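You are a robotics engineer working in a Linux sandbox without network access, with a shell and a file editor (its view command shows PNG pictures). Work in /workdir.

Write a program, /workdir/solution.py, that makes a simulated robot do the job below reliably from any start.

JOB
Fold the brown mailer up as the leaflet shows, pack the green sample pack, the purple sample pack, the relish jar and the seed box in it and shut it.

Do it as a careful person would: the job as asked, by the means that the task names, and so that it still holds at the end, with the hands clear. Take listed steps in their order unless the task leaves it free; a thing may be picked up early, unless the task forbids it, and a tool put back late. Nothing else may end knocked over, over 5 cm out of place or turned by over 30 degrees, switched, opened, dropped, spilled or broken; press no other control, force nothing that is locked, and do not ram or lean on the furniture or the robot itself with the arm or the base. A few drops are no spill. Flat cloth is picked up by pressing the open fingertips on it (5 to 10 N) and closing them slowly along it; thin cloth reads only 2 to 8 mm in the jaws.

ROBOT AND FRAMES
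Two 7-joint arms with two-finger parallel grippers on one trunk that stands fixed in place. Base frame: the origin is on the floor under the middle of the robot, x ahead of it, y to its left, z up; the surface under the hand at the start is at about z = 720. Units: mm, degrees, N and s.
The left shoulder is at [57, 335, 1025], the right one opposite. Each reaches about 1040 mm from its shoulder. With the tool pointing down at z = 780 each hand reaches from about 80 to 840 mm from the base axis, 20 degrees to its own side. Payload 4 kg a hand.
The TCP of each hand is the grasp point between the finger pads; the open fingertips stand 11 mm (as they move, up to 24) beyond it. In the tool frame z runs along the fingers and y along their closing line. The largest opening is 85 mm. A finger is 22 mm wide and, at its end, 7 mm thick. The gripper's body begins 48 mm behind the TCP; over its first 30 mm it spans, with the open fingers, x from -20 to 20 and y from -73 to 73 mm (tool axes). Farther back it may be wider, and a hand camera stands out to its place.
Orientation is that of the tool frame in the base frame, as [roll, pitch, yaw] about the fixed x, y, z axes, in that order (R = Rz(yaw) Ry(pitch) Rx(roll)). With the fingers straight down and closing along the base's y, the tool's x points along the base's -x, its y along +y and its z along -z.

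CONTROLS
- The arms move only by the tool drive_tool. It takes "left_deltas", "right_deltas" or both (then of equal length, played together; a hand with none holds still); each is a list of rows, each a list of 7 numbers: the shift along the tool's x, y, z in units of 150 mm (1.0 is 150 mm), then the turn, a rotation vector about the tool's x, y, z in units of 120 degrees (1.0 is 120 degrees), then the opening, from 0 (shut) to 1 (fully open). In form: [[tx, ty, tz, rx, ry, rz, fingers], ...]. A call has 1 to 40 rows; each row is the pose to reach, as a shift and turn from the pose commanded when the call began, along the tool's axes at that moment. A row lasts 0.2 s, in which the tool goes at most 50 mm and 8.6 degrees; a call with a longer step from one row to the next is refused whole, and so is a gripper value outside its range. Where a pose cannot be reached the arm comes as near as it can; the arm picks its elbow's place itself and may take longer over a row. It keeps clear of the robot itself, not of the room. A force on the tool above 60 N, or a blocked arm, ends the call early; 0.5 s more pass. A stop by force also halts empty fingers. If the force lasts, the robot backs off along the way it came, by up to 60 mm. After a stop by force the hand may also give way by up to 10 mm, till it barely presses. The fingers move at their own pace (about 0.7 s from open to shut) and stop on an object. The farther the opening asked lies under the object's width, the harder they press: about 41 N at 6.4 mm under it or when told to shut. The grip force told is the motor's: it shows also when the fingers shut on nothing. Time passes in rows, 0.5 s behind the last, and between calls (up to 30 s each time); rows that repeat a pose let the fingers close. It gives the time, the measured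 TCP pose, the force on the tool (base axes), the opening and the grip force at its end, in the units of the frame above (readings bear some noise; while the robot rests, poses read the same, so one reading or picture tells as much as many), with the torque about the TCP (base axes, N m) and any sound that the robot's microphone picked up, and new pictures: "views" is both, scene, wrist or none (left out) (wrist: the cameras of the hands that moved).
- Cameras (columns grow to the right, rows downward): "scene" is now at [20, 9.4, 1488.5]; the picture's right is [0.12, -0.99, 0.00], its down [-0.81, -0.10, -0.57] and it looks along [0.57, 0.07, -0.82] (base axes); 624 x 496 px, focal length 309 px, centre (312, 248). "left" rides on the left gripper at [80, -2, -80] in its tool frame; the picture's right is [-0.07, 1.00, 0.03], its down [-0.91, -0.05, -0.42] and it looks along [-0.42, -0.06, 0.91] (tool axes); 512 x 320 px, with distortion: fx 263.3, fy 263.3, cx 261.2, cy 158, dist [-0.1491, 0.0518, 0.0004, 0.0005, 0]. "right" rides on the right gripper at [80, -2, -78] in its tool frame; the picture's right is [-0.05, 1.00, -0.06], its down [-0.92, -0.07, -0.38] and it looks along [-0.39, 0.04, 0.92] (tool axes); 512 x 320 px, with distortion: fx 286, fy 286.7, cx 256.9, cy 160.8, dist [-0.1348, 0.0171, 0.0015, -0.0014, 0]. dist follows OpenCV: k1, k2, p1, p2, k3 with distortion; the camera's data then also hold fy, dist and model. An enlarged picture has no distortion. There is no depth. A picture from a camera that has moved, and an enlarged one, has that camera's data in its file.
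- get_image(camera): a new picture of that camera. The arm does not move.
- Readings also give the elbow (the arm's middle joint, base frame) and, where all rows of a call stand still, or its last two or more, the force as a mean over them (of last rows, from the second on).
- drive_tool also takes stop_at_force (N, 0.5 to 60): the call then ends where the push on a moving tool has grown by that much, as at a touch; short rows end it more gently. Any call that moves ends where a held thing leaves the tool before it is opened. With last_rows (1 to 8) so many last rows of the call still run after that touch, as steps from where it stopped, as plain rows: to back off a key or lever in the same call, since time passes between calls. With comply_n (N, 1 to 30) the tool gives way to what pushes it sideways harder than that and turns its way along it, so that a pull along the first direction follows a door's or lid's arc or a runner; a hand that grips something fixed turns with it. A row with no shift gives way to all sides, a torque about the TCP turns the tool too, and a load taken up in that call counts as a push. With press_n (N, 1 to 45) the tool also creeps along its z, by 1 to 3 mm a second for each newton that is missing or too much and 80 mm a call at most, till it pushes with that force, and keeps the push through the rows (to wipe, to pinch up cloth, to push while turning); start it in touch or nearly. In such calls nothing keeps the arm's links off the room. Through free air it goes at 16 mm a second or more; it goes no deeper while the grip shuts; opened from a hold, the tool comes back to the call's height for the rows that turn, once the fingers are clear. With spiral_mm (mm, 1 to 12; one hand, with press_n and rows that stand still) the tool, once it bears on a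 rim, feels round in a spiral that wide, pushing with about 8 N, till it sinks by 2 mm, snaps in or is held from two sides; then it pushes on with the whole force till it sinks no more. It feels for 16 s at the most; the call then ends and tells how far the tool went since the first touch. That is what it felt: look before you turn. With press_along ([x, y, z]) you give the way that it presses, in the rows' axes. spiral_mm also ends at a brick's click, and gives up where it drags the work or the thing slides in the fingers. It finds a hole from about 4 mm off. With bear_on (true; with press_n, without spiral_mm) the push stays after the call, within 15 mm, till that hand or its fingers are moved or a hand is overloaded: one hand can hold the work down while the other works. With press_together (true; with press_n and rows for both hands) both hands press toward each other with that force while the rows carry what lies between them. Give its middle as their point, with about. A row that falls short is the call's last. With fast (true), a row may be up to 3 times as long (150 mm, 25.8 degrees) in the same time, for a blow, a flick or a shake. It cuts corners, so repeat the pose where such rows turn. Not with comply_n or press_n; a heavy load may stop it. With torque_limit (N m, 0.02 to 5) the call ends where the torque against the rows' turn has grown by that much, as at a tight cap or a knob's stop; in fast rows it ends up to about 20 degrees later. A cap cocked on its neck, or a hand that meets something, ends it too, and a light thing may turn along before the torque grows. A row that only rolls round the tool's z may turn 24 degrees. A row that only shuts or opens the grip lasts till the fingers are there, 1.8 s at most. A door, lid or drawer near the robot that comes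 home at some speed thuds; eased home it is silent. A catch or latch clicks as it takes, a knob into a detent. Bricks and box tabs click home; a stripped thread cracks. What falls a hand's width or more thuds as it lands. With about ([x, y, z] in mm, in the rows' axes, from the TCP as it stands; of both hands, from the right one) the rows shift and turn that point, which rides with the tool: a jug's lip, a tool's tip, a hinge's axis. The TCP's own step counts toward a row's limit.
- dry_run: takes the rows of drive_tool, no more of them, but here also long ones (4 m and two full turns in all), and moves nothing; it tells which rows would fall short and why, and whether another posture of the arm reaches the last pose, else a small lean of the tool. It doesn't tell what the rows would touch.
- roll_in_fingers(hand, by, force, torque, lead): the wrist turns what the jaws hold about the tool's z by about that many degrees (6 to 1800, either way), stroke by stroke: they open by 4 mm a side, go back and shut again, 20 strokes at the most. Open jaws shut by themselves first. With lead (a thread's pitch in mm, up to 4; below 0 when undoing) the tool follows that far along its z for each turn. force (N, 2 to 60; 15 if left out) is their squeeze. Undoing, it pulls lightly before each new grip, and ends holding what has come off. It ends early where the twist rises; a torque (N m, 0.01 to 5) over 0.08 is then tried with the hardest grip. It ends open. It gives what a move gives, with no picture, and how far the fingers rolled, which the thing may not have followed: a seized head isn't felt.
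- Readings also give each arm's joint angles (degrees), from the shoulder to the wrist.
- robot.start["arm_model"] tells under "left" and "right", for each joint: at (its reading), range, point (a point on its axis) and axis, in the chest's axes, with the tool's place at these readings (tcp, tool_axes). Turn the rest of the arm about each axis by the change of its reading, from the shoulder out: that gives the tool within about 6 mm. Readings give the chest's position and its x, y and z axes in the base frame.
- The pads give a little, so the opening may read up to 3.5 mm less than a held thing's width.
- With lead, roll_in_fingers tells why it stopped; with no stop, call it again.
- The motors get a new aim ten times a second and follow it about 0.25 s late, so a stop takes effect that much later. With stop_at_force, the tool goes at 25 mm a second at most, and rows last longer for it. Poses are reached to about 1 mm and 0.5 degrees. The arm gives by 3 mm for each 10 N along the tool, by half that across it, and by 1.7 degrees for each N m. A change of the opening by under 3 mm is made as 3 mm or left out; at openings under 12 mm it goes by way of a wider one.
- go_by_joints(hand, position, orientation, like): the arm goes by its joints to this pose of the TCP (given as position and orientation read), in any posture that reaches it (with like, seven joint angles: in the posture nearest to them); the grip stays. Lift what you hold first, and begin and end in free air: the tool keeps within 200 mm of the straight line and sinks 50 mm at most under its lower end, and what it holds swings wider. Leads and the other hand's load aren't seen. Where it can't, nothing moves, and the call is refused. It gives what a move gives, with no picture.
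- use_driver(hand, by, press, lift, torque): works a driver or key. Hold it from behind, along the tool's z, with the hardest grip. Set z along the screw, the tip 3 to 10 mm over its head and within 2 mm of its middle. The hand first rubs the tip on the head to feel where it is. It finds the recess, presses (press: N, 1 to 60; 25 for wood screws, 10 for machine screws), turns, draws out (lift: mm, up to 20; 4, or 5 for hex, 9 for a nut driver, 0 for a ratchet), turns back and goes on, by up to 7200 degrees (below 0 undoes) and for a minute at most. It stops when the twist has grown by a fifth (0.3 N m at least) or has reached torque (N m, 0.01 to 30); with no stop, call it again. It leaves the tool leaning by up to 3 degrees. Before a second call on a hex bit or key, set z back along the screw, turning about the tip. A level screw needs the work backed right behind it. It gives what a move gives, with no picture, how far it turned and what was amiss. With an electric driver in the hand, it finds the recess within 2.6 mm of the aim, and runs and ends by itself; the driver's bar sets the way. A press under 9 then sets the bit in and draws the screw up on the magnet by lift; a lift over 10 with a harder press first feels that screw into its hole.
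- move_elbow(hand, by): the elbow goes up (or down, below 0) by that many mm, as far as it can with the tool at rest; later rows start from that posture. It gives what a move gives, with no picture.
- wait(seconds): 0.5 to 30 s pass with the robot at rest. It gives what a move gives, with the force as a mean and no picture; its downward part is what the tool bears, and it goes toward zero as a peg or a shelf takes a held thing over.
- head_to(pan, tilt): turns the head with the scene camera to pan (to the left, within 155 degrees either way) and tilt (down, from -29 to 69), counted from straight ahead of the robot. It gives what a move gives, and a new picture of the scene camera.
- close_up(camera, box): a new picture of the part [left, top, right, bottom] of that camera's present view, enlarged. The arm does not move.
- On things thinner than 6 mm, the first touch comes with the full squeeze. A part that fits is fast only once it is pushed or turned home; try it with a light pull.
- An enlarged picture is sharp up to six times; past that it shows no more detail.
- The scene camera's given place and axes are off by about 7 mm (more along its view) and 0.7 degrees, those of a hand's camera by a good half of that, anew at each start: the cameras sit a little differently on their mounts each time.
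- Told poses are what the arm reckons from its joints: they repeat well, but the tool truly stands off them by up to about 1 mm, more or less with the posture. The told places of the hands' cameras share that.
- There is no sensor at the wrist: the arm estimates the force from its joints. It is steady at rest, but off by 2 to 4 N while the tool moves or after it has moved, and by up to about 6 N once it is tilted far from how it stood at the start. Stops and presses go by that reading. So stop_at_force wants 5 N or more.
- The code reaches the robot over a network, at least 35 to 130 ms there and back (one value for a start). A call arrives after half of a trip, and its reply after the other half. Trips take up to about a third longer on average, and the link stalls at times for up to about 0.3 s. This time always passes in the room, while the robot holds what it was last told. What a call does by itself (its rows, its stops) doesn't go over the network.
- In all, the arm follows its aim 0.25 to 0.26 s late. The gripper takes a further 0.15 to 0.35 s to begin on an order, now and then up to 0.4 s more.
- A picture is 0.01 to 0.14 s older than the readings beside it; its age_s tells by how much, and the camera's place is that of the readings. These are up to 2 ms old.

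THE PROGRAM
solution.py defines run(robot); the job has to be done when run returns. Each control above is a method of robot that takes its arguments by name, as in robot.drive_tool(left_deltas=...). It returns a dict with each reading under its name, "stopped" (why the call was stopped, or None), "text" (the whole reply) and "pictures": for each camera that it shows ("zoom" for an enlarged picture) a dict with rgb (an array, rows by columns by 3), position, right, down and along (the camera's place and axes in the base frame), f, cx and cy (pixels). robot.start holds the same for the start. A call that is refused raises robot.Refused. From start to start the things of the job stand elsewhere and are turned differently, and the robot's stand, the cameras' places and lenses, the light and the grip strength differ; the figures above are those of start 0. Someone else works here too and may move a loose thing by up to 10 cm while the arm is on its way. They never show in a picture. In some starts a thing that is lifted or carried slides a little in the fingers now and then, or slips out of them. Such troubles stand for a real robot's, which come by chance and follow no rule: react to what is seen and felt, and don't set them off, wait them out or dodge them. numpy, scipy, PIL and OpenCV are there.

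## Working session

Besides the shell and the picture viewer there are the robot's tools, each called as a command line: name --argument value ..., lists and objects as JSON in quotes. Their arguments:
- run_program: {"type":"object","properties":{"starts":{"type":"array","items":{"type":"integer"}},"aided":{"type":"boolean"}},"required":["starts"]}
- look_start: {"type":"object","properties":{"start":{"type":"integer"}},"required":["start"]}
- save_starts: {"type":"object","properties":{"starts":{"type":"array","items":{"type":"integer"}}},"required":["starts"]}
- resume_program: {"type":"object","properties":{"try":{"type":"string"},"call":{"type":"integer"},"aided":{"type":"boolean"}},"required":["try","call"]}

Start 0 reads:
time: 0.0
left_position: [537.1, 323.8, 977.6]
left_orientation: [-180.0, 0.0, 180.0]
left_ft_force: [0.0, 0.0, 0.0]
left_torque: [0.0, 0.0, 0.0]
left_opening: 85.3
left_finger_force: 0.0
left_joint angles: [-30.2, 35.7, -52.8, 84.3, 28.9, 74.3, 154.9]
left_elbow: [265.2, 457.9, 1368.9]
right_position: [513.1, -177.6, 1002.7]
right_orientation: [179.9, 0.0, 180.0]
right_ft_force: [0.0, 0.0, 0.0]
right_torque: [0.0, 0.0, 0.0]
right_opening: 85.3
right_finger_force: 0.1
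right_joint angles: [-9.1, 32.2, -46.2, 81.2, 23.2, 76.4, 141.9]
right_elbow: [276.0, -371.9, 1383.1]
chest position: [0.1, 0.3, 1024.8]
chest axes: [[1.0, -0.0004, 0.0], [0.0004, 1.0, 0.0], [0.0, 0.0, 1.0]]
head pan, tilt: [7.1, 55.2]
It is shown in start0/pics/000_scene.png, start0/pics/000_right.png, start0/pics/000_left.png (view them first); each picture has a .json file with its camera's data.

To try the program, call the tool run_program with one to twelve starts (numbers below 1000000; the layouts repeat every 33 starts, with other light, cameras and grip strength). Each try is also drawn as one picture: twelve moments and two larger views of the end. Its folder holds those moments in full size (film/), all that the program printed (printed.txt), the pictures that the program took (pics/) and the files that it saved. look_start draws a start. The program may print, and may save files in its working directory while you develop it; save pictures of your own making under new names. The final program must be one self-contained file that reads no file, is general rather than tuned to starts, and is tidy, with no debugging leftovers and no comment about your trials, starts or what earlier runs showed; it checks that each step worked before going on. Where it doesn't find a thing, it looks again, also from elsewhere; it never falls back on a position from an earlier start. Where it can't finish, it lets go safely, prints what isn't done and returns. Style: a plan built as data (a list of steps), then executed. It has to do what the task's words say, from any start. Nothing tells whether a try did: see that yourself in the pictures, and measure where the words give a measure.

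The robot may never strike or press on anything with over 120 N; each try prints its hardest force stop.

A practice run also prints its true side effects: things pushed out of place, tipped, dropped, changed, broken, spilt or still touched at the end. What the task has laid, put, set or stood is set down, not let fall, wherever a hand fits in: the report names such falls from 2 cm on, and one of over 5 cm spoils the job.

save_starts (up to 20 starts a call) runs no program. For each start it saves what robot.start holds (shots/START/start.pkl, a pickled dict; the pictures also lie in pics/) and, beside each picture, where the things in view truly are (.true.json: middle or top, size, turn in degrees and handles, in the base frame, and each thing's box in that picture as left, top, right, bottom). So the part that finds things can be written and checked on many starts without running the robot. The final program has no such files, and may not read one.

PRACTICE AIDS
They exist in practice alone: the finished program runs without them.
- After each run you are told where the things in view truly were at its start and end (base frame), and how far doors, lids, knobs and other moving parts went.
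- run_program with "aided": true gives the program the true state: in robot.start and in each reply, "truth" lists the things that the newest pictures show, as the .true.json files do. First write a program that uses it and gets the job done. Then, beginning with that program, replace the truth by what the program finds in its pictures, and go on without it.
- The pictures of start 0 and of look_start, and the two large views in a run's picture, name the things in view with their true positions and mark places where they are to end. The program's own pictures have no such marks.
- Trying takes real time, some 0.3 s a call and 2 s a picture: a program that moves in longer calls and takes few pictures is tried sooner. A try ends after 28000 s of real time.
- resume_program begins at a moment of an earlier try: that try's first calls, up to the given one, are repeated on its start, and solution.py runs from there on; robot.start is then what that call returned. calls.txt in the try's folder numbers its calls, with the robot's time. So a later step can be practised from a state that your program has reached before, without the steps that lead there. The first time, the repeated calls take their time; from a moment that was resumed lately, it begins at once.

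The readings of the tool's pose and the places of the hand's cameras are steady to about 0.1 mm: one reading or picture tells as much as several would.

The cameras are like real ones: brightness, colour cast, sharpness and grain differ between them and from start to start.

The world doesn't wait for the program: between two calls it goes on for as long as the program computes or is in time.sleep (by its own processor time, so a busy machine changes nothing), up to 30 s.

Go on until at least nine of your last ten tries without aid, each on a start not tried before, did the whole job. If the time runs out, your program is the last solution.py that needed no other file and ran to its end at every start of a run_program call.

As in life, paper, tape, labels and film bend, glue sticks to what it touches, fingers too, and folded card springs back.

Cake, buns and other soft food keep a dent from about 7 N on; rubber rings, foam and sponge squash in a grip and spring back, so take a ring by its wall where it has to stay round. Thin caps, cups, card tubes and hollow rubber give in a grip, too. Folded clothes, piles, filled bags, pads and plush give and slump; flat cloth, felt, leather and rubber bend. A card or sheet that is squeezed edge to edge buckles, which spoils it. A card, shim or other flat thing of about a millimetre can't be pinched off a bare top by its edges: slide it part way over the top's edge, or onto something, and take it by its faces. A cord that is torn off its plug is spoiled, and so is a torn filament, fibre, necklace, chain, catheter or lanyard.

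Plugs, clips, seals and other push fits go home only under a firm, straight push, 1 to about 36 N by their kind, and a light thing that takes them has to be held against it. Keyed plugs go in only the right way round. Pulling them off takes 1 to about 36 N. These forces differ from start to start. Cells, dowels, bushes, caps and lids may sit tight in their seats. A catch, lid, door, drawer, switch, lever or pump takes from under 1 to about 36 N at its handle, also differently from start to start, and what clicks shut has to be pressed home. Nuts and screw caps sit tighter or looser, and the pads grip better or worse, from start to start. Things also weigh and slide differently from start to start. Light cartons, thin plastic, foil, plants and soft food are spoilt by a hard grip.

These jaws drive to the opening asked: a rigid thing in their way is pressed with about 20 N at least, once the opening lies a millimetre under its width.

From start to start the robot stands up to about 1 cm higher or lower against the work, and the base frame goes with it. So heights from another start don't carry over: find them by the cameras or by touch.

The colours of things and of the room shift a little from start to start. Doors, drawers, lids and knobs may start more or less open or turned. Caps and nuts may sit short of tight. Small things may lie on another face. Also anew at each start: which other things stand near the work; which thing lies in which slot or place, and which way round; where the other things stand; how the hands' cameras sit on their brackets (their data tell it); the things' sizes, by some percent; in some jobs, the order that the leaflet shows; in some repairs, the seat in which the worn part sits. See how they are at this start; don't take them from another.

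```bash
cd /workdir; ls -laR . | head -50; cat start0/pics/*.json; nproc; free -g; python3 -V
```

```text
.:
total 16
drwxr-xr-x  4 agent agent 4096 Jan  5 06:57 .
drwxr-xr-x 22 root  root  4096 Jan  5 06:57 ..
drwxr-xr-x  2 agent agent 4096 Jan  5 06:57 pics
drwxr-xr-x  3 agent agent 4096 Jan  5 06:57 start0

./pics:
total 8
drwxr-xr-x 2 agent agent 4096 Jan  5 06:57 .
drwxr-xr-x 4 agent agent 4096 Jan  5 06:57 ..

./start0:
total 12
drwxr-xr-x 3 agent agent 4096 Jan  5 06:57 .
drwxr-xr-x 4 agent agent 4096 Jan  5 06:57 ..
drwxr-xr-x 2 agent agent 4096 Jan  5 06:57 pics

./start0/pics:
total 964
drwxr-xr-x 2 agent agent   4096 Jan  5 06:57 .
drwxr-xr-x 3 agent agent   4096 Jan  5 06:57 ..
-rw-r--r-- 1 agent agent    273 Jan  1  1970 000_left.json
-rw-r--r-- 1 agent agent 239749 Jan  1  1970 000_left.png
-rw-r--r-- 1 agent agent    276 Jan  1  1970 000_right.json
-rw-r--r-- 1 agent agent 225747 Jan  1  1970 000_right.png
-rw-r--r-- 1 agent agent    191 Jan  1  1970 000_scene.json
-rw-r--r-- 1 agent agent 495593 Jan  1  1970 000_scene.png
{"position": [456.6, 321.6, 1058.5], "right": [0.0726, 0.997, -0.029], "down": [0.9051, -0.0537, 0.4218], "along": [0.419, -0.0568, -0.9063], "f": 263.3, "cx": 261.2, "cy": 158.0, "fy": 263.3, "dist": [-0.1491, 0.0518, 0.0004, 0.0005, 0], "model": "radial", "age_s": 0.036}{"position": [432.6, -180.4, 1081.3], "right": [0.0472, 0.9969, 0.0632], "down": [0.9212, -0.0679, 0.3831], "along": [0.3862, 0.0401, -0.9215], "f": 286.0, "cx": 256.9, "cy": 160.8, "fy": 286.7, "dist": [-0.1348, 0.0171, 0.0015, -0.0014, 0], "model": "radial", "age_s": 0.041}{"position": [20.0, 9.4, 1488.5], "right": [0.1226, -0.9925, 0.0], "down": [-0.8149, -0.1007, -0.5708], "along": [0.5665, 0.07, -0.8211], "f": 309.1, "cx": 312.0, "cy": 248.0, "age_s": 0.041}2
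               total        used        free      shared  buff/cache   available
Mem:               3           0           3           0           0           3
Swap:              0           0           0
Python 3.13.15
```

View /workdir/start0/pics/000_scene.png

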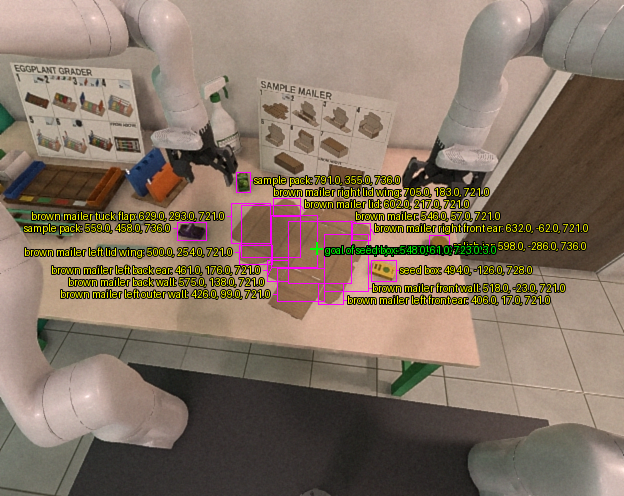

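View /workdir/start0/pics/000_right.png

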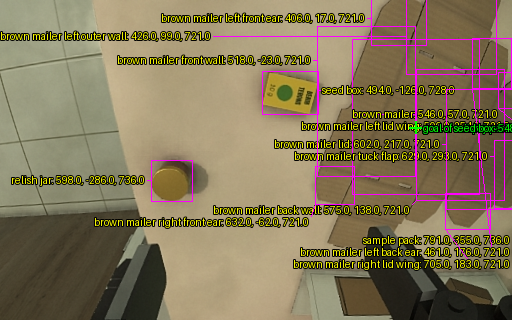

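View /workdir/start0/pics/000_left.png

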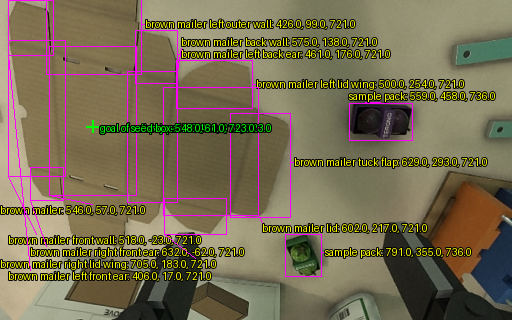

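save_starts --starts '[0,1,2,3,4,5,6,7,8,9,10,11,12,13,14,15,16,17,18,19]'

```text
shots/0: start.pkl, pics/000_scene.true.json, pics/000_right.true.json, pics/000_left.true.json
shots/1: start.pkl, pics/000_scene.true.json, pics/000_right.true.json, pics/000_left.true.json
shots/2: start.pkl, pics/000_scene.true.json, pics/000_right.true.json, pics/000_left.true.json
shots/3: start.pkl, pics/000_scene.true.json, pics/000_right.true.json, pics/000_left.true.json
shots/4: start.pkl, pics/000_scene.true.json, pics/000_right.true.json, pics/000_left.true.json
shots/5: start.pkl, pics/000_scene.true.json, pics/000_right.true.json, pics/000_left.true.json
shots/6: start.pkl, pics/000_scene.true.json, pics/000_right.true.json, pics/000_left.true.json
shots/7: start.pkl, pics/000_scene.true.json, pics/000_right.true.json, pics/000_left.true.json
shots/8: start.pkl, pics/000_scene.true.json, pics/000_right.true.json, pics/000_left.true.json
shots/9: start.pkl, pics/000_scene.true.json, pics/000_right.true.json, pics/000_left.true.json
shots/10: start.pkl, pics/000_scene.true.json, pics/000_right.true.json, pics/000_left.true.json
shots/11: start.pkl, pics/000_scene.true.json, pics/000_right.true.json, pics/000_left.true.json
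shots/12: start.pkl, pics/000_scene.true.json, pics/000_right.true.json, pics/000_left.true.json
shots/13: start.pkl, pics/000_scene.true.json, pics/000_right.true.json, pics/000_left.true.json
shots/14: start.pkl, pics/000_scene.true.json, pics/000_right.true.json, pics/000_left.true.json
shots/15: start.pkl, pics/000_scene.true.json, pics/000_right.true.json, pics/000_left.true.json
shots/16: start.pkl, pics/000_scene.true.json, pics/000_right.true.json, pics/000_left.true.json
shots/17: start.pkl, pics/000_scene.true.json, pics/000_right.true.json, pics/000_left.true.json
shots/18: start.pkl, pics/000_scene.true.json, pics/000_right.true.json, pics/000_left.true.json
shots/19: start.pkl, pics/000_scene.true.json, pics/000_right.true.json, pics/000_left.true.json
```

```bash
cd /workdir; ls -R shots | head -30; cat shots/0/pics/*scene*.true.json
```

```text
shots:
0
1
10
11
12
13
14
15
16
17
18
19
2
3
4
5
6
7
8
9

shots/0:
pics
start.pkl

shots/0/pics:
000_left.json
000_left.png
000_left.true.json
{"time_s": 0.0, "things": [{"name": "brown mailer", "centre": [546.0, 57.0, 721.0], "size": [196.0, 113.0, 3.0], "yaw": -19.0, "tilt": 0, "foot_top_z": [720.0, 723.0], "box": [288, 221, 351, 283]}, {"name": "sample pack", "centre": [791.0, 355.0, 736.0], "size": [37.0, 74.0, 33.0], "yaw": -71.0, "tilt": 0, "foot_top_z": [720.0, 753.0], "box": [236, 172, 250, 192]}, {"name": "brown mailer inside", "top": [548.0, 61.0, 723.0], "size": [152.0, 86.0], "yaw": -19.0}, {"name": "sample pack", "centre": [559.0, 458.0, 736.0], "size": [37.0, 74.0, 33.0], "yaw": 175.0, "tilt": 0, "foot_top_z": [720.0, 753.0], "box": [177, 222, 206, 240]}, {"name": "relish jar", "centre": [598.0, -286.0, 736.0], "size": [48.0, 48.0, 32.0], "yaw": 99.0, "tilt": 0, "foot_top_z": [720.0, 752.0], "box": [429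, 235, 449, 254]}, {"name": "seed box", "centre": [494.0, -126.0, 728.0], "size": [39.0, 61.0, 17.0], "yaw": -15.0, "tilt": 0, "foot_top_z": [720.0, 737.0], "box": [371, 260, 396, 281]}, {"name": "brown mailer left lid wing", "centre": [500.0, 254.0, 721.0], "handles": [[485.0, 271.0, 721.0]], "moves": "turns", "axis": [0.33, 0.94, 0.0], "pivot": [519.0, 244.0, 721.0], "now": 0.0, "shut_open": [90.0, 0.0], "box": [239, 245, 272, 264]}, {"name": "brown mailer tuck flap", "centre": [629.0, 293.0, 721.0], "handles": [[634.0, 310.0, 721.0]], "moves": "turns", "axis": [0.94, -0.33, 0.0], "pivot": [620.0, 269.0, 721.0], "now": -0.0, "shut_open": [90.0, 0.0], "box": [231, 203, 270, 243]}, {"name": "brown mailer lid", "centre": [602.0, 217.0, 721.0], "moves": "turns", "axis": [0.94, -0.33, 0.0], "pivot": [584.0, 165.0, 721.0], "now": -0.0, "shut_open": [90.0, 0.0], "box": [241, 205, 300, 257]}, {"name": "brown mailer left back ear", "centre": [461.0, 176.0, 721.0], "handles": [[441.0, 179.0, 721.0]], "moves": "turns", "axis": [0.33, 0.94, 0.0], "pivot": [485.0, 170.0, 721.0], "now": 0.0, "shut_open": [90.0, 0.0], "box": [267, 260, 288, 281]}, {"name": "brown mailer back wall", "centre": [575.0, 138.0, 721.0], "moves": "turns", "axis": [0.94, -0.33, 0.0], "pivot": [565.0, 111.0, 721.0], "now": -0.0, "shut_open": [90.0, 0.0], "box": [271, 215, 317, 267]}, {"name": "brown mailer front wall", "centre": [518.0, -23.0, 721.0], "moves": "turns", "axis": [-0.94, 0.33, 0.0], "pivot": [528.0, 4.0, 721.0], "now": 0.0, "shut_open": [90.0, 0.0], "box": [324, 234, 368, 291]}, {"name": "brown mailer right front ear", "centre": [632.0, -62.0, 721.0], "handles": [[652.0, -64.0, 721.0]], "moves": "turns", "axis": [-0.33, -0.94, 0.0], "pivot": [608.0, -55.0, 721.0], "now": -0.0, "shut_open": [90.0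, 0.0], "box": [352, 223, 370, 240]}, {"name": "brown mailer right lid wing", "centre": [705.0, 183.0, 721.0], "handles": [[727.0, 187.0, 721.0]], "moves": "turns", "axis": [-0.33, -0.94, 0.0], "pivot": [684.0, 187.0, 721.0], "now": 0.0, "shut_open": [90.0, 0.0], "box": [273, 198, 300, 216]}, {"name": "brown mailer left outer wall", "centre": [426.0, 99.0, 721.0], "moves": "turns", "axis": [0.33, 0.94, 0.0], "pivot": [454.0, 90.0, 721.0], "now": -0.0, "shut_open": [90.0, 0.0], "box": [277, 268, 324, 301]}, {"name": "brown mailer left front ear", "centre": [406.0, 17.0, 721.0], "handles": [[388.0, 27.0, 721.0]], "moves": "turns", "axis": [0.33, 0.94, 0.0], "pivot": [428.0, 7.0, 721.0], "now": -0.0, "shut_open": [90.0, 0.0], "box": [318, 283, 343, 304]}]}
```

save_starts --starts '[20,21,22,23,24,25,26,27,28,29,30,31,32]'

```text
shots/20: start.pkl, pics/000_scene.true.json, pics/000_right.true.json, pics/000_left.true.json
shots/21: start.pkl, pics/000_scene.true.json, pics/000_right.true.json, pics/000_left.true.json
shots/22: start.pkl, pics/000_scene.true.json, pics/000_right.true.json, pics/000_left.true.json
shots/23: start.pkl, pics/000_scene.true.json, pics/000_right.true.json, pics/000_left.true.json
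shots/24: start.pkl, pics/000_scene.true.json, pics/000_right.true.json, pics/000_left.true.json
shots/25: start.pkl, pics/000_scene.true.json, pics/000_right.true.json, pics/000_left.true.json
shots/26: start.pkl, pics/000_scene.true.json, pics/000_right.true.json, pics/000_left.true.json
shots/27: start.pkl, pics/000_scene.true.json, pics/000_right.true.json, pics/000_left.true.json
shots/28: start.pkl, pics/000_scene.true.json, pics/000_right.true.json, pics/000_left.true.json
shots/29: start.pkl, pics/000_scene.true.json, pics/000_right.true.json, pics/000_left.true.json
shots/30: start.pkl, pics/000_scene.true.json, pics/000_right.true.json, pics/000_left.true.json
shots/31: start.pkl, pics/000_scene.true.json, pics/000_right.true.json, pics/000_left.true.json
shots/32: start.pkl, pics/000_scene.true.json, pics/000_right.true.json, pics/000_left.true.json
```

```bash
cd /workdir; cat > /tmp/a.py <<'E'
import json,pickle
for s in range(20):
    th={}
    L=[]
    for c in ('scene','left','right'):
        for t in json.load(open(f'shots/{s}/pics/000_{c}.true.json'))['things']:
            k=(t['name'],tuple(t.get('centre',t.get('top'))))
            th[k]=t
    print('---',s)
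    for k,t in th.items():
        if 'moves' in t and s>0: continue
        t=dict(t); t.pop('box',None); print(t)
d=pickle.load(open('shots/0/start.pkl','rb'))
for k,v in d.items():
    if k!='pictures': print(k,v)
print({k:{a:(b if a!='rgb' else b.shape) for a,b in v.items()} for k,v in d['pictures'].items()})
E
python3 /tmp/a.py | cut -c1-1800
```

```text
--- 0
{'name': 'brown mailer', 'centre': [546.0, 57.0, 721.0], 'size': [196.0, 113.0, 3.0], 'yaw': -19.0, 'tilt': 0, 'foot_top_z': [720.0, 723.0]}
{'name': 'sample pack', 'centre': [791.0, 355.0, 736.0], 'size': [37.0, 74.0, 33.0], 'yaw': -71.0, 'tilt': 0, 'foot_top_z': [720.0, 753.0]}
{'name': 'brown mailer inside', 'top': [548.0, 61.0, 723.0], 'size': [152.0, 86.0], 'yaw': -19.0}
{'name': 'sample pack', 'centre': [559.0, 458.0, 736.0], 'size': [37.0, 74.0, 33.0], 'yaw': 175.0, 'tilt': 0, 'foot_top_z': [720.0, 753.0]}
{'name': 'relish jar', 'centre': [598.0, -286.0, 736.0], 'size': [48.0, 48.0, 32.0], 'yaw': 99.0, 'tilt': 0, 'foot_top_z': [720.0, 752.0]}
{'name': 'seed box', 'centre': [494.0, -126.0, 728.0], 'size': [39.0, 61.0, 17.0], 'yaw': -15.0, 'tilt': 0, 'foot_top_z': [720.0, 737.0]}
{'name': 'brown mailer left lid wing', 'centre': [500.0, 254.0, 721.0], 'handles': [[485.0, 271.0, 721.0]], 'moves': 'turns', 'axis': [0.33, 0.94, 0.0], 'pivot': [519.0, 244.0, 721.0], 'now': 0.0, 'shut_open': [90.0, 0.0]}
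{'name': 'brown mailer tuck flap', 'centre': [629.0, 293.0, 721.0], 'handles': [[634.0, 310.0, 721.0]], 'moves': 'turns', 'axis': [0.94, -0.33, 0.0], 'pivot': [620.0, 269.0, 721.0], 'now': -0.0, 'shut_open': [90.0, 0.0]}
{'name': 'brown mailer lid', 'centre': [602.0, 217.0, 721.0], 'moves': 'turns', 'axis': [0.94, -0.33, 0.0], 'pivot': [584.0, 165.0, 721.0], 'now': -0.0, 'shut_open': [90.0, 0.0]}
{'name': 'brown mailer left back ear', 'centre': [461.0, 176.0, 721.0], 'handles': [[441.0, 179.0, 721.0]], 'moves': 'turns', 'axis': [0.33, 0.94, 0.0], 'pivot': [485.0, 170.0, 721.0], 'now': 0.0, 'shut_open': [90.0, 0.0]}
{'name': 'brown mailer back wall', 'centre': [575.0, 138.0, 721.0], 'moves': 'turns', 'axis': [0.94, -0.33, 0.0], 'pivot': [565.0, 111.0, 721.0], 'now': -0.0, 'shut_open': [90.0, 0.0]}
{'name': 'brown mailer front wall', 'centre': [518.0, -23.0, 721.0], 'moves': 'turns', 'axis': [-0.94, 0.33, 0.0], 'pivot': [528.0, 4.0, 721.0], 'now': 0.0, 'shut_open': [90.0, 0.0]}
{'name': 'brown mailer right front ear', 'centre': [632.0, -62.0, 721.0], 'handles': [[652.0, -64.0, 721.0]], 'moves': 'turns', 'axis': [-0.33, -0.94, 0.0], 'pivot': [608.0, -55.0, 721.0], 'now': -0.0, 'shut_open': [90.0, 0.0]}
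{'name': 'brown mailer right lid wing', 'centre': [705.0, 183.0, 721.0], 'handles': [[727.0, 187.0, 721.0]], 'moves': 'turns', 'axis': [-0.33, -0.94, 0.0], 'pivot': [684.0, 187.0, 721.0], 'now': 0.0, 'shut_open': [90.0, 0.0]}
{'name': 'brown mailer left outer wall', 'centre': [426.0, 99.0, 721.0], 'moves': 'turns', 'axis': [0.33, 0.94, 0.0], 'pivot': [454.0, 90.0, 721.0], 'now': -0.0, 'shut_open': [90.0, 0.0]}
{'name': 'brown mailer left front ear', 'centre': [406.0, 17.0, 721.0], 'handles': [[388.0, 27.0, 721.0]], 'moves': 'turns', 'axis': [0.33, 0.94, 0.0], 'pivot': [428.0, 7.0, 721.0], 'now': -0.0, 'shut_open': [90.0, 0.0]}
--- 1
{'name': 'brown mailer', 'centre': [629.0, -22.0, 713.0], 'size': [196.0, 113.0, 3.0], 'yaw': 69.0, 'tilt': 0, 'foot_top_z': [712.0, 715.0]}
{'name': 'sample pack', 'centre': [577.0, 424.0, 729.0], 'size': [34.0, 68.0, 35.0], 'yaw': -66.0, 'tilt': 0, 'foot_top_z': [712.0, 746.0]}
{'name': 'brown mailer inside', 'top': [625.0, -21.0, 715.0], 'size': [152.0, 86.0], 'yaw': 69.0}
{'name': 'sample pack', 'centre': [472.0, -258.0, 729.0], 'size': [34.0, 68.0, 35.0], 'yaw': 12.0, 'tilt': 0, 'foot_top_z': [712.0, 746.0]}
{'name': 'relish jar', 'centre': [720.0, 327.0, 729.0], 'size': [45.0, 45.0, 34.0], 'yaw': 43.0, 'tilt': 0, 'foot_top_z': [712.0, 745.0]}
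{'name': 'seed box', 'centre': [849.0, -246.0, 720.0], 'size': [40.0, 62.0, 17.0], 'yaw': 132.0, 'tilt': 0, 'foot_top_z': [712.0, 729.0]}
--- 2
{'name': 'brown mailer', 'centre': [462.0, -13.0, 722.0], 'size': [196.0, 113.0, 3.0], 'yaw': -110.0, 'tilt': 0, 'foot_top_z': [720.0, 723.0]}
{'name': 'sample pack', 'centre': [705.0, -333.0, 738.0], 'size': [35.0, 69.0, 35.0], 'yaw': -49.0, 'tilt': 0, 'foot_top_z': [720.0, 755.0]}
{'name': 'brown mailer inside', 'top': [466.0, -14.0, 723.0], 'size': [152.0, 86.0], 'yaw': -110.0}
{'name': 'sample pack', 'centre': [737.0, 140.0, 738.0], 'size': [35.0, 69.0, 35.0], 'yaw': -112.0, 'tilt': 0, 'foot_top_z': [720.0, 755.0]}
{'name': 'relish jar', 'centre': [702.0, 282.0, 738.0], 'size': [46.0, 46.0, 35.0], 'yaw': -94.0, 'tilt': 0, 'foot_top_z': [720.0, 756.0]}
{'name': 'seed box', 'centre': [558.0, -293.0, 729.0], 'size': [37.0, 57.0, 17.0], 'yaw': 107.0, 'tilt': 0, 'foot_top_z': [720.0, 737.0]}
--- 3
{'name': 'brown mailer', 'centre': [596.0, -29.0, 719.0], 'size': [196.0, 113.0, 3.0], 'yaw': -174.0, 'tilt': 0, 'foot_top_z': [717.0, 720.0]}
{'name': 'sample pack', 'centre': [815.0, 280.0, 733.0], 'size': [36.0, 71.0, 32.0], 'yaw': 85.0, 'tilt': 0, 'foot_top_z': [717.0, 749.0]}
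{'name': 'brown mailer inside', 'top': [596.0, -33.0, 720.0], 'size': [152.0, 86.0], 'yaw': -174.0}
{'name': 'sample pack', 'centre': [541.0, 276.0, 733.0], 'size': [36.0, 71.0, 32.0], 'yaw': -25.0, 'tilt': 0, 'foot_top_z': [717.0, 749.0]}
{'name': 'relish jar', 'centre': [848.0, -78.0, 736.0], 'size': [45.0, 45.0, 37.0], 'yaw': -27.0, 'tilt': 0, 'foot_top_z': [717.0, 754.0]}
{'name': 'seed box', 'centre': [727.0, -333.0, 726.0], 'size': [39.0, 61.0, 17.0], 'yaw': 26.0, 'tilt': 0, 'foot_top_z': [717.0, 734.0]}
--- 4
{'name': 'brown mailer', 'centre': [622.0, 49.0, 729.0], 'size': [196.0, 113.0, 3.0], 'yaw': 118.0, 'tilt': 0, 'foot_top_z': [727.0, 730.0]}
{'name': 'sample pack', 'centre': [484.0, 325.0, 744.0], 'size': [38.0, 77.0, 34.0], 'yaw': -60.0, 'tilt': 0, 'foot_top_z': [727.0, 761.0]}
{'name': 'brown mailer inside', 'top': [619.0, 48.0, 730.0], 'size': [152.0, 86.0], 'yaw': 118.0}
{'name': 'sample pack', 'centre': [729.0, 298.0, 744.0], 'size': [38.0, 77.0, 34.0], 'yaw': 118.0, 'tilt': 0, 'foot_top_z': [727.0, 761.0]}
{'name': 'relish jar', 'centre': [699.0, -300.0, 745.0], 'size': [49.0, 49.0, 36.0], 'yaw': -76.0, 'tilt': 0, 'foot_top_z': [727.0, 763.0]}
{'name': 'seed box', 'centre': [859.0, -265.0, 736.0], 'size': [40.0, 62.0, 18.0], 'yaw': -13.0, 'tilt': 0, 'foot_top_z': [727.0, 745.0]}
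{'name': 'short comb', 'centre': [728.0, 494.0, 790.0], 'size': [24.0, 169.0, 108.0], 'yaw': 81.0, 'tilt': 0, 'foot_top_z': [736.0, 844.0]}
--- 5
{'name': 'brown mailer', 'centre': [664.0, 113.0, 716.0], 'size': [196.0, 113.0, 3.0], 'yaw': 115.0, 'tilt': 0, 'foot_top_z': [714.0, 717.0]}
{'name': 'sample pack', 'centre': [411.0, -166.0, 731.0], 'size': [36.0, 73.0, 33.0], 'yaw': 42.0, 'tilt': 0, 'foot_top_z': [714.0, 747.0]}
{'name': 'brown mailer inside', 'top': [661.0, 112.0, 717.0], 'size': [152.0, 86.0], 'yaw': 115.0}
{'name': 'sample pack', 'centre': [476.0, 320.0, 731.0], 'size': [36.0, 73.0, 33.0], 'yaw': 131.0, 'tilt': 0, 'foot_top_z': [714.0, 747.0]}
{'name': 'relish jar', 'centre': [661.0, 426.0, 733.0], 'size': [45.0, 45.0, 36.0], 'yaw': 81.0, 'tilt': 0, 'foot_top_z': [714.0, 751.0]}
{'name': 'seed box', 'centre': [544.0, -177.0, 723.0], 'size': [38.0, 58.0, 17.0], 'yaw': -3.0, 'tilt': 0, 'foot_top_z': [714.0, 732.0]}
--- 6
{'name': 'brown mailer', 'centre': [680.0, 17.0, 714.0], 'size': [196.0, 113.0, 3.0], 'yaw': 87.0, 'tilt': 0, 'foot_top_z': [712.0, 715.0]}
{'name': 'sample pack', 'centre': [450.0, -129.0, 728.0], 'size': [38.0, 75.0, 31.0], 'yaw': -161.0, 'tilt': 0, 'foot_top_z': [712.0, 743.0]}
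{'name': 'brown mailer inside', 'top': [676.0, 17.0, 715.0], 'size': [152.0, 86.0], 'yaw': 87.0}
{'name': 'sample pack', 'centre': [632.0, 335.0, 728.0], 'size': [38.0, 75.0, 31.0], 'yaw': -166.0, 'tilt': 0, 'foot_top_z': [712.0, 743.0]}
{'name': 'relish jar', 'centre': [540.0, 236.0, 729.0], 'size': [50.0, 50.0, 33.0], 'yaw': 176.0, 'tilt': 0, 'foot_top_z': [712.0, 745.0]}
{'name': 'seed box', 'centre': [542.0, -320.0, 721.0], 'size': [37.0, 58.0, 18.0], 'yaw': 39.0, 'tilt': 0, 'foot_top_z': [712.0, 730.0]}
--- 7
{'name': 'brown mailer', 'centre': [622.0, -114.0, 727.0], 'size': [196.0, 113.0, 3.0], 'yaw': 70.0, 'tilt': 0, 'foot_top_z': [725.0, 728.0]}
{'name': 'sample pack', 'centre': [534.0, 316.0, 742.0], 'size': [34.0, 68.0, 33.0], 'yaw': -105.0, 'tilt': 0, 'foot_top_z': [725.0, 758.0]}
{'name': 'brown mailer inside', 'top': [618.0, -113.0, 728.0], 'size': [152.0, 86.0], 'yaw': 70.0}
{'name': 'sample pack', 'centre': [743.0, -342.0, 742.0], 'size': [34.0, 68.0, 33.0], 'yaw': -3.0, 'tilt': 0, 'foot_top_z': [725.0, 758.0]}
{'name': 'relish jar', 'centre': [755.0, 250.0, 741.0], 'size': [46.0, 46.0, 32.0], 'yaw': -129.0, 'tilt': 0, 'foot_top_z': [725.0, 757.0]}
{'name': 'seed box', 'centre': [865.0, -277.0, 734.0], 'size': [39.0, 60.0, 17.0], 'yaw': 146.0, 'tilt': 0, 'foot_top_z': [725.0, 742.0]}
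--- 8
{'name': 'brown mailer', 'centre': [529.0, -70.0, 716.0], 'size': [196.0, 113.0, 3.0], 'yaw': 3.0, 'tilt': 0, 'foot_top_z': [714.0, 717.0]}
{'name': 'sample pack', 'centre': [756.0, -256.0, 730.0], 'size': [36.0, 71.0, 31.0], 'yaw': -14.0, 'tilt': 0, 'foot_top_z': [714.0, 745.0]}
{'name': 'brown mailer inside', 'top': [529.0, -66.0, 717.0], 'size': [152.0, 86.0], 'yaw': 3.0}
{'name': 'sample pack', 'centre': [737.0, 228.0, 730.0], 'size': [36.0, 71.0, 31.0], 'yaw': -106.0, 'tilt': 0, 'foot_top_z': [714.0, 745.0]}
{'name': 'relish jar', 'centre': [614.0, 235.0, 731.0], 'size': [44.0, 44.0, 34.0], 'yaw': -41.0, 'tilt': 0, 'foot_top_z': [714.0, 748.0]}
{'name': 'seed box', 'centre': [551.0, -271.0, 723.0], 'size': [37.0, 58.0, 17.0], 'yaw': -11.0, 'tilt': 0, 'foot_top_z': [714.0, 731.0]}
--- 9
{'name': 'brown mailer', 'centre': [639.0, 253.0, 714.0], 'size': [196.0, 113.0, 3.0], 'yaw': -156.0, 'tilt': 0, 'foot_top_z': [712.0, 715.0]}
{'name': 'sample pack', 'centre': [844.0, -130.0, 730.0], 'size': [34.0, 68.0, 35.0], 'yaw': 79.0, 'tilt': 0, 'foot_top_z': [712.0, 748.0]}
{'name': 'brown mailer inside', 'top': [640.0, 250.0, 715.0], 'size': [152.0, 86.0], 'yaw': -156.0}
{'name': 'sample pack', 'centre': [550.0, 449.0, 730.0], 'size': [34.0, 68.0, 35.0], 'yaw': 108.0, 'tilt': 0, 'foot_top_z': [712.0, 748.0]}
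{'name': 'relish jar', 'centre': [682.0, 469.0, 730.0], 'size': [45.0, 45.0, 36.0], 'yaw': -56.0, 'tilt': 0, 'foot_top_z': [712.0, 748.0]}
{'name': 'seed box', 'centre': [592.0, -143.0, 722.0], 'size': [39.0, 60.0, 19.0], 'yaw': 93.0, 'tilt': 0, 'foot_top_z': [712.0, 731.0]}
{'name': 'spray bottle', 'centre': [375.0, 588.0, 847.0], 'size': [111.0, 58.0, 270.0], 'yaw': -146.0, 'tilt': 0, 'foot_top_z': [712.0, 982.0]}
--- 10
{'name': 'brown mailer', 'centre': [619.0, -47.0, 720.0], 'size': [196.0, 113.0, 3.0], 'yaw': -2.0, 'tilt': 0, 'foot_top_z': [719.0, 722.0]}
{'name': 'sample pack', 'centre': [743.0, 310.0, 735.0], 'size': [38.0, 77.0, 32.0], 'yaw': 132.0, 'tilt': 0, 'foot_top_z': [719.0, 751.0]}
{'name': 'brown mailer inside', 'top': [619.0, -43.0, 722.0], 'size': [152.0, 86.0], 'yaw': -2.0}
{'name': 'sample pack', 'centre': [770.0, 228.0, 735.0], 'size': [38.0, 77.0, 32.0], 'yaw': 26.0, 'tilt': 0, 'foot_top_z': [719.0, 751.0]}
{'name': 'relish jar', 'centre': [466.0, -227.0, 735.0], 'size': [44.0, 44.0, 34.0], 'yaw': 94.0, 'tilt': 0, 'foot_top_z': [719.0, 752.0]}
{'name': 'seed box', 'centre': [775.0, -233.0, 728.0], 'size': [39.0, 60.0, 19.0], 'yaw': -103.0, 'tilt': 0, 'foot_top_z': [719.0, 738.0]}
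{'name': 'keeper bar', 'centre': [504.0, 690.0, 724.0], 'size': [22.0, 161.0, 11.0], 'yaw': -32.0, 'tilt': 0, 'foot_top_z': [719.0, 729.0]}
{'name': 'keeper bar', 'centre': [602.0, 602.0, 724.0], 'size': [22.0, 161.0, 11.0], 'yaw': 0.0, 'tilt': 0, 'foot_top_z': [719.0, 729.0]}
{'name': 'tall comb', 'centre': [737.0, 649.0, 788.0], 'size': [22.0, 158.0, 122.0], 'yaw': -77.0, 'tilt': 0, 'foot_top_z': [727.0, 849.0]}
{'name': 'rod rest', 'centre': [529.0, 924.0, 727.0], 'size': [194.0, 89.0, 17.0], 'yaw': -88.0, 'tilt': 0, 'foot_top_z': [718.0, 735.0]}
--- 11
{'name': 'brown mailer', 'centre': [550.0, -25.0, 730.0], 'size': [196.0, 113.0, 3.0], 'yaw': 49.0, 'tilt': 0, 'foot_top_z': [729.0, 732.0]}
{'name': 'sample pack', 'centre': [843.0, -216.0, 745.0], 'size': [35.0, 71.0, 34.0], 'yaw': -140.0, 'tilt': 0, 'foot_top_z': [729.0, 762.0]}
{'name': 'brown mailer inside', 'top': [547.0, -22.0, 732.0], 'size': [152.0, 86.0], 'yaw': 49.0}
{'name': 'sample pack', 'centre': [826.0, 222.0, 745.0], 'size': [35.0, 71.0, 34.0], 'yaw': 163.0, 'tilt': 0, 'foot_top_z': [729.0, 762.0]}
{'name': 'relish jar', 'centre': [663.0, 241.0, 745.0], 'size': [46.0, 46.0, 32.0], 'yaw': -158.0, 'tilt': 0, 'foot_top_z': [729.0, 761.0]}
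{'name': 'seed box', 'centre': [785.0, -98.0, 738.0], 'size': [40.0, 61.0, 18.0], 'yaw': -156.0, 'tilt': 0, 'foot_top_z': [729.0, 747.0]}
--- 12
{'name': 'brown mailer', 'centre': [524.0, -89.0, 713.0], 'size': [196.0, 113.0, 3.0], 'yaw': -76.0, 'tilt': 0, 'foot_top_z': [711.0, 714.0]}
{'name': 'sample pack', 'centre': [525.0, 320.0, 727.0], 'size': [36.0, 73.0, 32.0], 'yaw': 164.0, 'tilt': 0, 'foot_top_z': [712.0, 743.0]}
{'name': 'brown mailer inside', 'top': [528.0, -88.0, 714.0], 'size': [152.0, 86.0], 'yaw': -76.0}
{'name': 'sample pack', 'centre': [684.0, 357.0, 727.0], 'size': [36.0, 73.0, 32.0], 'yaw': -25.0, 'tilt': 0, 'foot_top_z': [712.0, 743.0]}
{'name': 'relish jar', 'centre': [713.0, -218.0, 728.0], 'size': [51.0, 51.0, 34.0], 'yaw': 84.0, 'tilt': 0, 'foot_top_z': [711.0, 745.0]}
{'name': 'seed box', 'centre': [388.0, -242.0, 720.0], 'size': [37.0, 57.0, 18.0], 'yaw': -168.0, 'tilt': 0, 'foot_top_z': [711.0, 729.0]}
--- 13
{'name': 'brown mailer', 'centre': [541.0, 49.0, 713.0], 'size': [196.0, 113.0, 3.0], 'yaw': 41.0, 'tilt': 0, 'foot_top_z': [711.0, 714.0]}
{'name': 'sample pack', 'centre': [774.0, 27.0, 728.0], 'size': [37.0, 74.0, 33.0], 'yaw': 29.0, 'tilt': 0, 'foot_top_z': [711.0, 744.0]}
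{'name': 'brown mailer inside', 'top': [538.0, 52.0, 714.0], 'size': [152.0, 86.0], 'yaw': 41.0}
{'name': 'sample pack', 'centre': [598.0, -172.0, 728.0], 'size': [37.0, 74.0, 33.0], 'yaw': -160.0, 'tilt': 0, 'foot_top_z': [711.0, 744.0]}
{'name': 'relish jar', 'centre': [797.0, 307.0, 728.0], 'size': [48.0, 48.0, 34.0], 'yaw': 59.0, 'tilt': 0, 'foot_top_z': [711.0, 745.0]}
{'name': 'seed box', 'centre': [876.0, -198.0, 720.0], 'size': [41.0, 63.0, 18.0], 'yaw': -21.0, 'tilt': 0, 'foot_top_z': [711.0, 729.0]}
--- 14
{'name': 'brown mailer', 'centre': [488.0, 245.0, 713.0], 'size': [196.0, 113.0, 3.0], 'yaw': -178.0, 'tilt': 0, 'foot_top_z': [711.0, 714.0]}
{'name': 'sample pack', 'centre': [777.0, 160.0, 727.0], 'size': [35.0, 70.0, 32.0], 'yaw': -12.0, 'tilt': 0, 'foot_top_z': [711.0, 743.0]}
{'name': 'brown mailer inside', 'top': [489.0, 241.0, 714.0], 'size': [152.0, 86.0], 'yaw': -178.0}
{'name': 'sample pack', 'centre': [776.0, -231.0, 727.0], 'size': [35.0, 70.0, 32.0], 'yaw': 0.0, 'tilt': 0, 'foot_top_z': [711.0, 743.0]}
{'name': 'relish jar', 'centre': [567.0, 423.0, 727.0], 'size': [46.0, 46.0, 32.0], 'yaw': 28.0, 'tilt': 0, 'foot_top_z': [711.0, 743.0]}
{'name': 'seed box', 'centre': [664.0, -338.0, 719.0], 'size': [38.0, 59.0, 17.0], 'yaw': 75.0, 'tilt': 0, 'foot_top_z': [711.0, 728.0]}
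--- 15
{'name': 'brown mailer', 'centre': [528.0, -95.0, 722.0], 'size': [196.0, 113.0, 3.0], 'yaw': -43.0, 'tilt': 0, 'foot_top_z': [720.0, 723.0]}
{'name': 'sample pack', 'centre': [772.0, 343.0, 736.0], 'size': [34.0, 67.0, 31.0], 'yaw': 4.0, 'tilt': 0, 'foot_top_z': [720.0, 751.0]}
{'name': 'brown mailer inside', 'top': [531.0, -92.0, 723.0], 'size': [152.0, 86.0], 'yaw': -43.0}
{'name': 'sample pack', 'centre': [577.0, 361.0, 736.0], 'size': [34.0, 67.0, 31.0], 'yaw': -34.0, 'tilt': 0, 'foot_top_z': [720.0, 751.0]}
{'name': 'relish jar', 'centre': [708.0, -283.0, 736.0], 'size': [44.0, 44.0, 31.0], 'yaw': 168.0, 'tilt': 0, 'foot_top_z': [720.0, 752.0]}
{'name': 'seed box', 'centre': [789.0, -187.0, 729.0], 'size': [41.0, 64.0, 17.0], 'yaw': 157.0, 'tilt': 0, 'foot_top_z': [720.0, 738.0]}
--- 16
{'name': 'brown mailer', 'centre': [580.0, 40.0, 719.0], 'size': [196.0, 113.0, 3.0], 'yaw': -119.0, 'tilt': 0, 'foot_top_z': [717.0, 720.0]}
{'name': 'sample pack', 'centre': [529.0, 353.0, 735.0], 'size': [35.0, 70.0, 35.0], 'yaw': -20.0, 'tilt': 0, 'foot_top_z': [717.0, 752.0]}
{'name': 'brown mailer inside', 'top': [584.0, 38.0, 720.0], 'size': [152.0, 86.0], 'yaw': -119.0}
{'name': 'sample pack', 'centre': [810.0, 318.0, 735.0], 'size': [35.0, 70.0, 35.0], 'yaw': -2.0, 'tilt': 0, 'foot_top_z': [717.0, 752.0]}
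{'name': 'relish jar', 'centre': [566.0, -316.0, 733.0], 'size': [47.0, 47.0, 32.0], 'yaw': 102.0, 'tilt': 0, 'foot_top_z': [717.0, 749.0]}
{'name': 'seed box', 'centre': [730.0, -206.0, 727.0], 'size': [42.0, 66.0, 19.0], 'yaw': -170.0, 'tilt': 0, 'foot_top_z': [717.0, 737.0]}
--- 17
{'name': 'brown mailer', 'centre': [569.0, 32.0, 724.0], 'size': [196.0, 113.0, 3.0], 'yaw': -41.0, 'tilt': 0, 'foot_top_z': [723.0, 726.0]}
{'name': 'sample pack', 'centre': [523.0, 326.0, 739.0], 'size': [35.0, 69.0, 33.0], 'yaw': -159.0, 'tilt': 0, 'foot_top_z': [723.0, 756.0]}
{'name': 'brown mailer inside', 'top': [572.0, 35.0, 726.0], 'size': [152.0, 86.0], 'yaw': -41.0}
{'name': 'sample pack', 'centre': [810.0, -97.0, 739.0], 'size': [35.0, 69.0, 33.0], 'yaw': 17.0, 'tilt': 0, 'foot_top_z': [723.0, 756.0]}
{'name': 'relish jar', 'centre': [687.0, 378.0, 739.0], 'size': [51.0, 51.0, 32.0], 'yaw': 177.0, 'tilt': 0, 'foot_top_z': [723.0, 754.0]}
{'name': 'seed box', 'centre': [742.0, -164.0, 732.0], 'size': [41.0, 64.0, 18.0], 'yaw': -17.0, 'tilt': 0, 'foot_top_z': [723.0, 741.0]}
--- 18
{'name': 'brown mailer', 'centre': [608.0, 105.0, 721.0], 'size': [196.0, 113.0, 3.0], 'yaw': 108.0, 'tilt': 0, 'foot_top_z': [720.0, 723.0]}
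{'name': 'sample pack', 'centre': [738.0, 309.0, 736.0], 'size': [38.0, 76.0, 32.0], 'yaw': 175.0, 'tilt': 0, 'foot_top_z': [720.0, 752.0]}
{'name': 'brown mailer inside', 'top': [604.0, 104.0, 723.0], 'size': [152.0, 86.0], 'yaw': 108.0}
{'name': 'sample pack', 'centre': [512.0, 475.0, 736.0], 'size': [38.0, 76.0, 32.0], 'yaw': 102.0, 'tilt': 0, 'foot_top_z': [720.0, 752.0]}
{'name': 'relish jar', 'centre': [663.0, -162.0, 737.0], 'size': [44.0, 44.0, 35.0], 'yaw': -57.0, 'tilt': 0, 'foot_top_z': [720.0, 755.0]}
{'name': 'seed box', 'centre': [772.0, -319.0, 729.0], 'size': [40.0, 62.0, 19.0], 'yaw': 77.0, 'tilt': 0, 'foot_top_z': [720.0, 739.0]}
--- 19
{'name': 'brown mailer', 'centre': [643.0, -26.0, 718.0], 'size': [196.0, 113.0, 3.0], 'yaw': 61.0, 'tilt': 0, 'foot_top_z': [717.0, 720.0]}
{'name': 'sample pack', 'centre': [597.0, -409.0, 734.0], 'size': [35.0, 70.0, 35.0], 'yaw': -5.0, 'tilt': 0, 'foot_top_z': [717.0, 752.0]}
{'name': 'brown mailer inside', 'top': [640.0, -24.0, 720.0], 'size': [152.0, 86.0], 'yaw': 61.0}
{'name': 'sample pack', 'centre': [619.0, 294.0, 734.0], 'size': [35.0, 70.0, 35.0], 'yaw': 75.0, 'tilt': 0, 'foot_top_z': [717.0, 752.0]}
{'name': 'relish jar', 'centre': [900.0, 223.0, 733.0], 'size': [48.0, 48.0, 32.0], 'yaw': 147.0, 'tilt': 0, 'foot_top_z': [717.0, 749.0]}
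{'name': 'seed box', 'centre': [784.0, -176.0, 725.0], 'size': [38.0, 59.0, 17.0], 'yaw': -68.0, 'tilt': 0, 'foot_top_z': [717.0, 733.0]}
stopped None
text time: 0.0
left_position: [537.1, 323.8, 977.6]
left_orientation: [-180.0, 0.0, 180.0]
left_ft_force: [0.0, 0.0, 0.0]
left_torque: [0.0, 0.0, 0.0]
left_opening: 85.3
left_finger_force: 0.0
left_joint angles: [-30.2, 35.7, -52.8, 84.3, 28.9, 74.3, 154.9]
left_elbow: [265.2, 457.9, 1368.9]
right_position: [513.1, -177.6, 1002.7]
right_orientation: [179.9, 0.0, 180.0]
right_ft_force: [0.0, 0.0, 0.0]
right_torque: [0.0, 0.0, 0.0]
right_opening: 85.3
right_finger_force: 0.1
right_joint angles: [-9.1, 32.2, -46.2, 81.2, 23.2, 76.4, 141.9]
right_elbow: [276.0, -371.9, 1383.1]
chest position: [0.1, 0.3, 1024.8]
chest axes: [[1.0, -0.0004, 0.0], [0.0004, 1.0, 0.0], [0.0, 0.0, 1.0]]
head pan, tilt: [7.1, 55.2]
time 0.0
left_position [537.1, 323.8, 977.6]
left_orientation [-180.0, 0.0, 180.0]
left_ft_force [0.0, 0.0, 0.0]
left_torque [0.0, 0.0, 0.0]
left_opening 85.3
left_finger_force 0.0
left_joint angles [-30.2, 35.7, -52.8, 84.3, 28.9, 74.3, 154.9]
left_elbow [265.2, 457.9, 1368.9]
right_position [513.1, -177.6, 1002.7]
right_orientation [179.9, 0.0, 180.0]
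right_ft_force [0.0, 0.0, 0.0]
right_torque [0.0, 0.0, 0.0]
right_opening 85.3
right_finger_force 0.1
right_joint angles [-9.1, 32.2, -46.2, 81.2, 23.2, 76.4, 141.9]
right_elbow [276.0, -371.9, 1383.1]
chest position [0.1, 0.3, 1024.8]
chest axes [[1.0, -0.0004, 0.0], [0.0004, 1.0, 0.0], [0.0, 0.0, 1.0]]
head pan, tilt [7.1, 55.2]
arm_model {'left': {'at': [-30.23, 35.73, -52.76, 84.33, 28.85, 74.25, 154.85], 'range': [[-175.0, 175.0], [-126.0, 126.0], [-175.0, 175.0], [2.0, 145.0], [-175.0, 175.0], [-117.0, 117.0], [-175.0, 175.0]], 'point': [[60.0, 330.0, -128.4], [57.3, 334.6, 0.0], [160.2, 402.0, 170.8], [264.7, 458.4, 344.5], [444.7, 367.7, 291.0], [536.9, 324.2, 262.2], [536.8, 324.0, 94.8]], 'axis': [[0.0, 0.0, -1.0], [-0.5035, 0.864, 0.0], [0.5045, 0.294, 0.8118], [0.2538, 0.8482, -0.4649], [0.8711, -0.4093, -0.2713], [0.4252, 0.9051, -0.0005], [-0.0001, -0.0005, -1.0]], 'slides': [False, False, False, False, False, False, False], 'tcp': [536.8, 323.9, -47.3], 'tool_axes': [[-1.0, 0.0003, 0.0001], [0.0003, 1.0, -0.0005], [-0.0001, -0.0005, -1.0]]}, 'right': {'at': [-9.06, 32.17, -46.24, 81.2, 23.21, 76.42, 141.87], 'range': [[-175.0, 175.0], [-126.0, 126.0], [-175.0, 175.0], [2.0, 145.0], [-175.0, 175.0], [-117.0, 117.0], [-175.0, 175.0]], 'point': [[60.0, -330.0, -128.4], [59.2, -335.3, 0.0], [168.8, -359.2, 178.1], [276.3, -371.9, 358.6], [432.4, -241.7, 312.2], [513.2, -177.9, 287.4], [513.0, -177.6, 119.9]], 'axis': [[0.0, 0.0, 1.0], [0.1575, 0.9875, 0.0], [-0.5259, 0.0839, -0.8464], [-0.4947, 0.7793, 0.3846], [-0.7642, -0.6008, 0.2344], [-0.6178, 0.7864, 0.0015], [0.0006, -0.0015, 1.0]], 'slides': [False, False, False, False, False, False, False], 'tcp': [512.9, -177.3, -22.1], 'tool_axes': [[-1.0, -0.0004, 0.0006], [-0.0004, 1.0, 0.0015], [-0.0006, 0.0015,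 -1.0]]}}
{'scene': {'position': array([  20. ,    9.4, 1488.5]), 'right': array([ 0.1226, -0.9925,  0.    ]), 'down': array([-0.8149, -0.1007, -0.5708]), 'along': array([ 0.5665,  0.07  , -0.8211]), 'f': 309.1, 'cx': 312.0, 'cy': 248.0, 'age_s': 0.041, 'rgb': (496, 624, 3)}, 'right': {'position': array([ 432.6, -180.4, 1081.3]), 'right': array([0.0472, 0.9969, 0.0632]), 'down': array([ 0.9212, -0.0679,  0.3831]), 'along': array([ 0.3862,  0.0401, -0.9215]), 'f': 286.0, 'cx': 256.9, 'cy': 160.8, 'fy': 286.7, 'dist': array([-0.1348,  0.0171,  0.0015, -0.0014,  0.    ]), 'model': 'radial', 'age_s': 0.041, 'rgb': (320, 512, 3)}, 'left': {'position': array([ 456.6,  321.6, 1058.5]), 'right': array([ 0.0726,  0.997 , -0.029 ]), 'down': array([ 0.9051, -0.0537,  0.4218]), 'along': array([ 0.419 , -0.0568, -0.9063]), 'f': 263.3, 'cx': 261.2, 'cy': 158.0, 'fy': 263.3, 'dist': array([-0.1491,  0.0518,  0.0004,  0.0005,  0.    ]), 'model': 'radial', 'age_s': 0.036, 'rgb': (320, 512, 3)}}
```

```bash
cd /workdir; cat > solution.py <<'E'
from PIL import Image
import json
def run(robot):
    def sv(r,n):
        Image.fromarray(r['pictures']['zoom']['rgb']).save(n+'.png')
        p=r['pictures']['zoom']; print(n,{k:v for k,v in p.items() if k!='rgb'},p['rgb'].shape)
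    sv(robot.close_up(camera='scene',box=[250,70,400,185]),'leaf')
    sv(robot.close_up(camera='scene',box=[255,85,330,145]),'leaf1')
    sv(robot.close_up(camera='scene',box=[320,90,395,150]),'leaf2')
    sv(robot.close_up(camera='scene',box=[255,120,330,180]),'leaf3')
    sv(robot.close_up(camera='scene',box=[315,120,395,185]),'leaf4')
    r=robot.close_up(camera='scene',box=[215,185,395,330]); sv(r,'blank')
    print(r['text'])
    print(json.dumps(r.get('truth')))
    sv(robot.close_up(camera='left',box=[0,0,320,260]),'blankL')
    sv(robot.close_up(camera='left',box=[330,80,430,160]),'purple')
    sv(robot.close_up(camera='left',box=[260,220,350,290]),'green')
    sv(robot.close_up(camera='scene',box=[410,220,470,270]),'jar')
E
```

```text
(no output)
```

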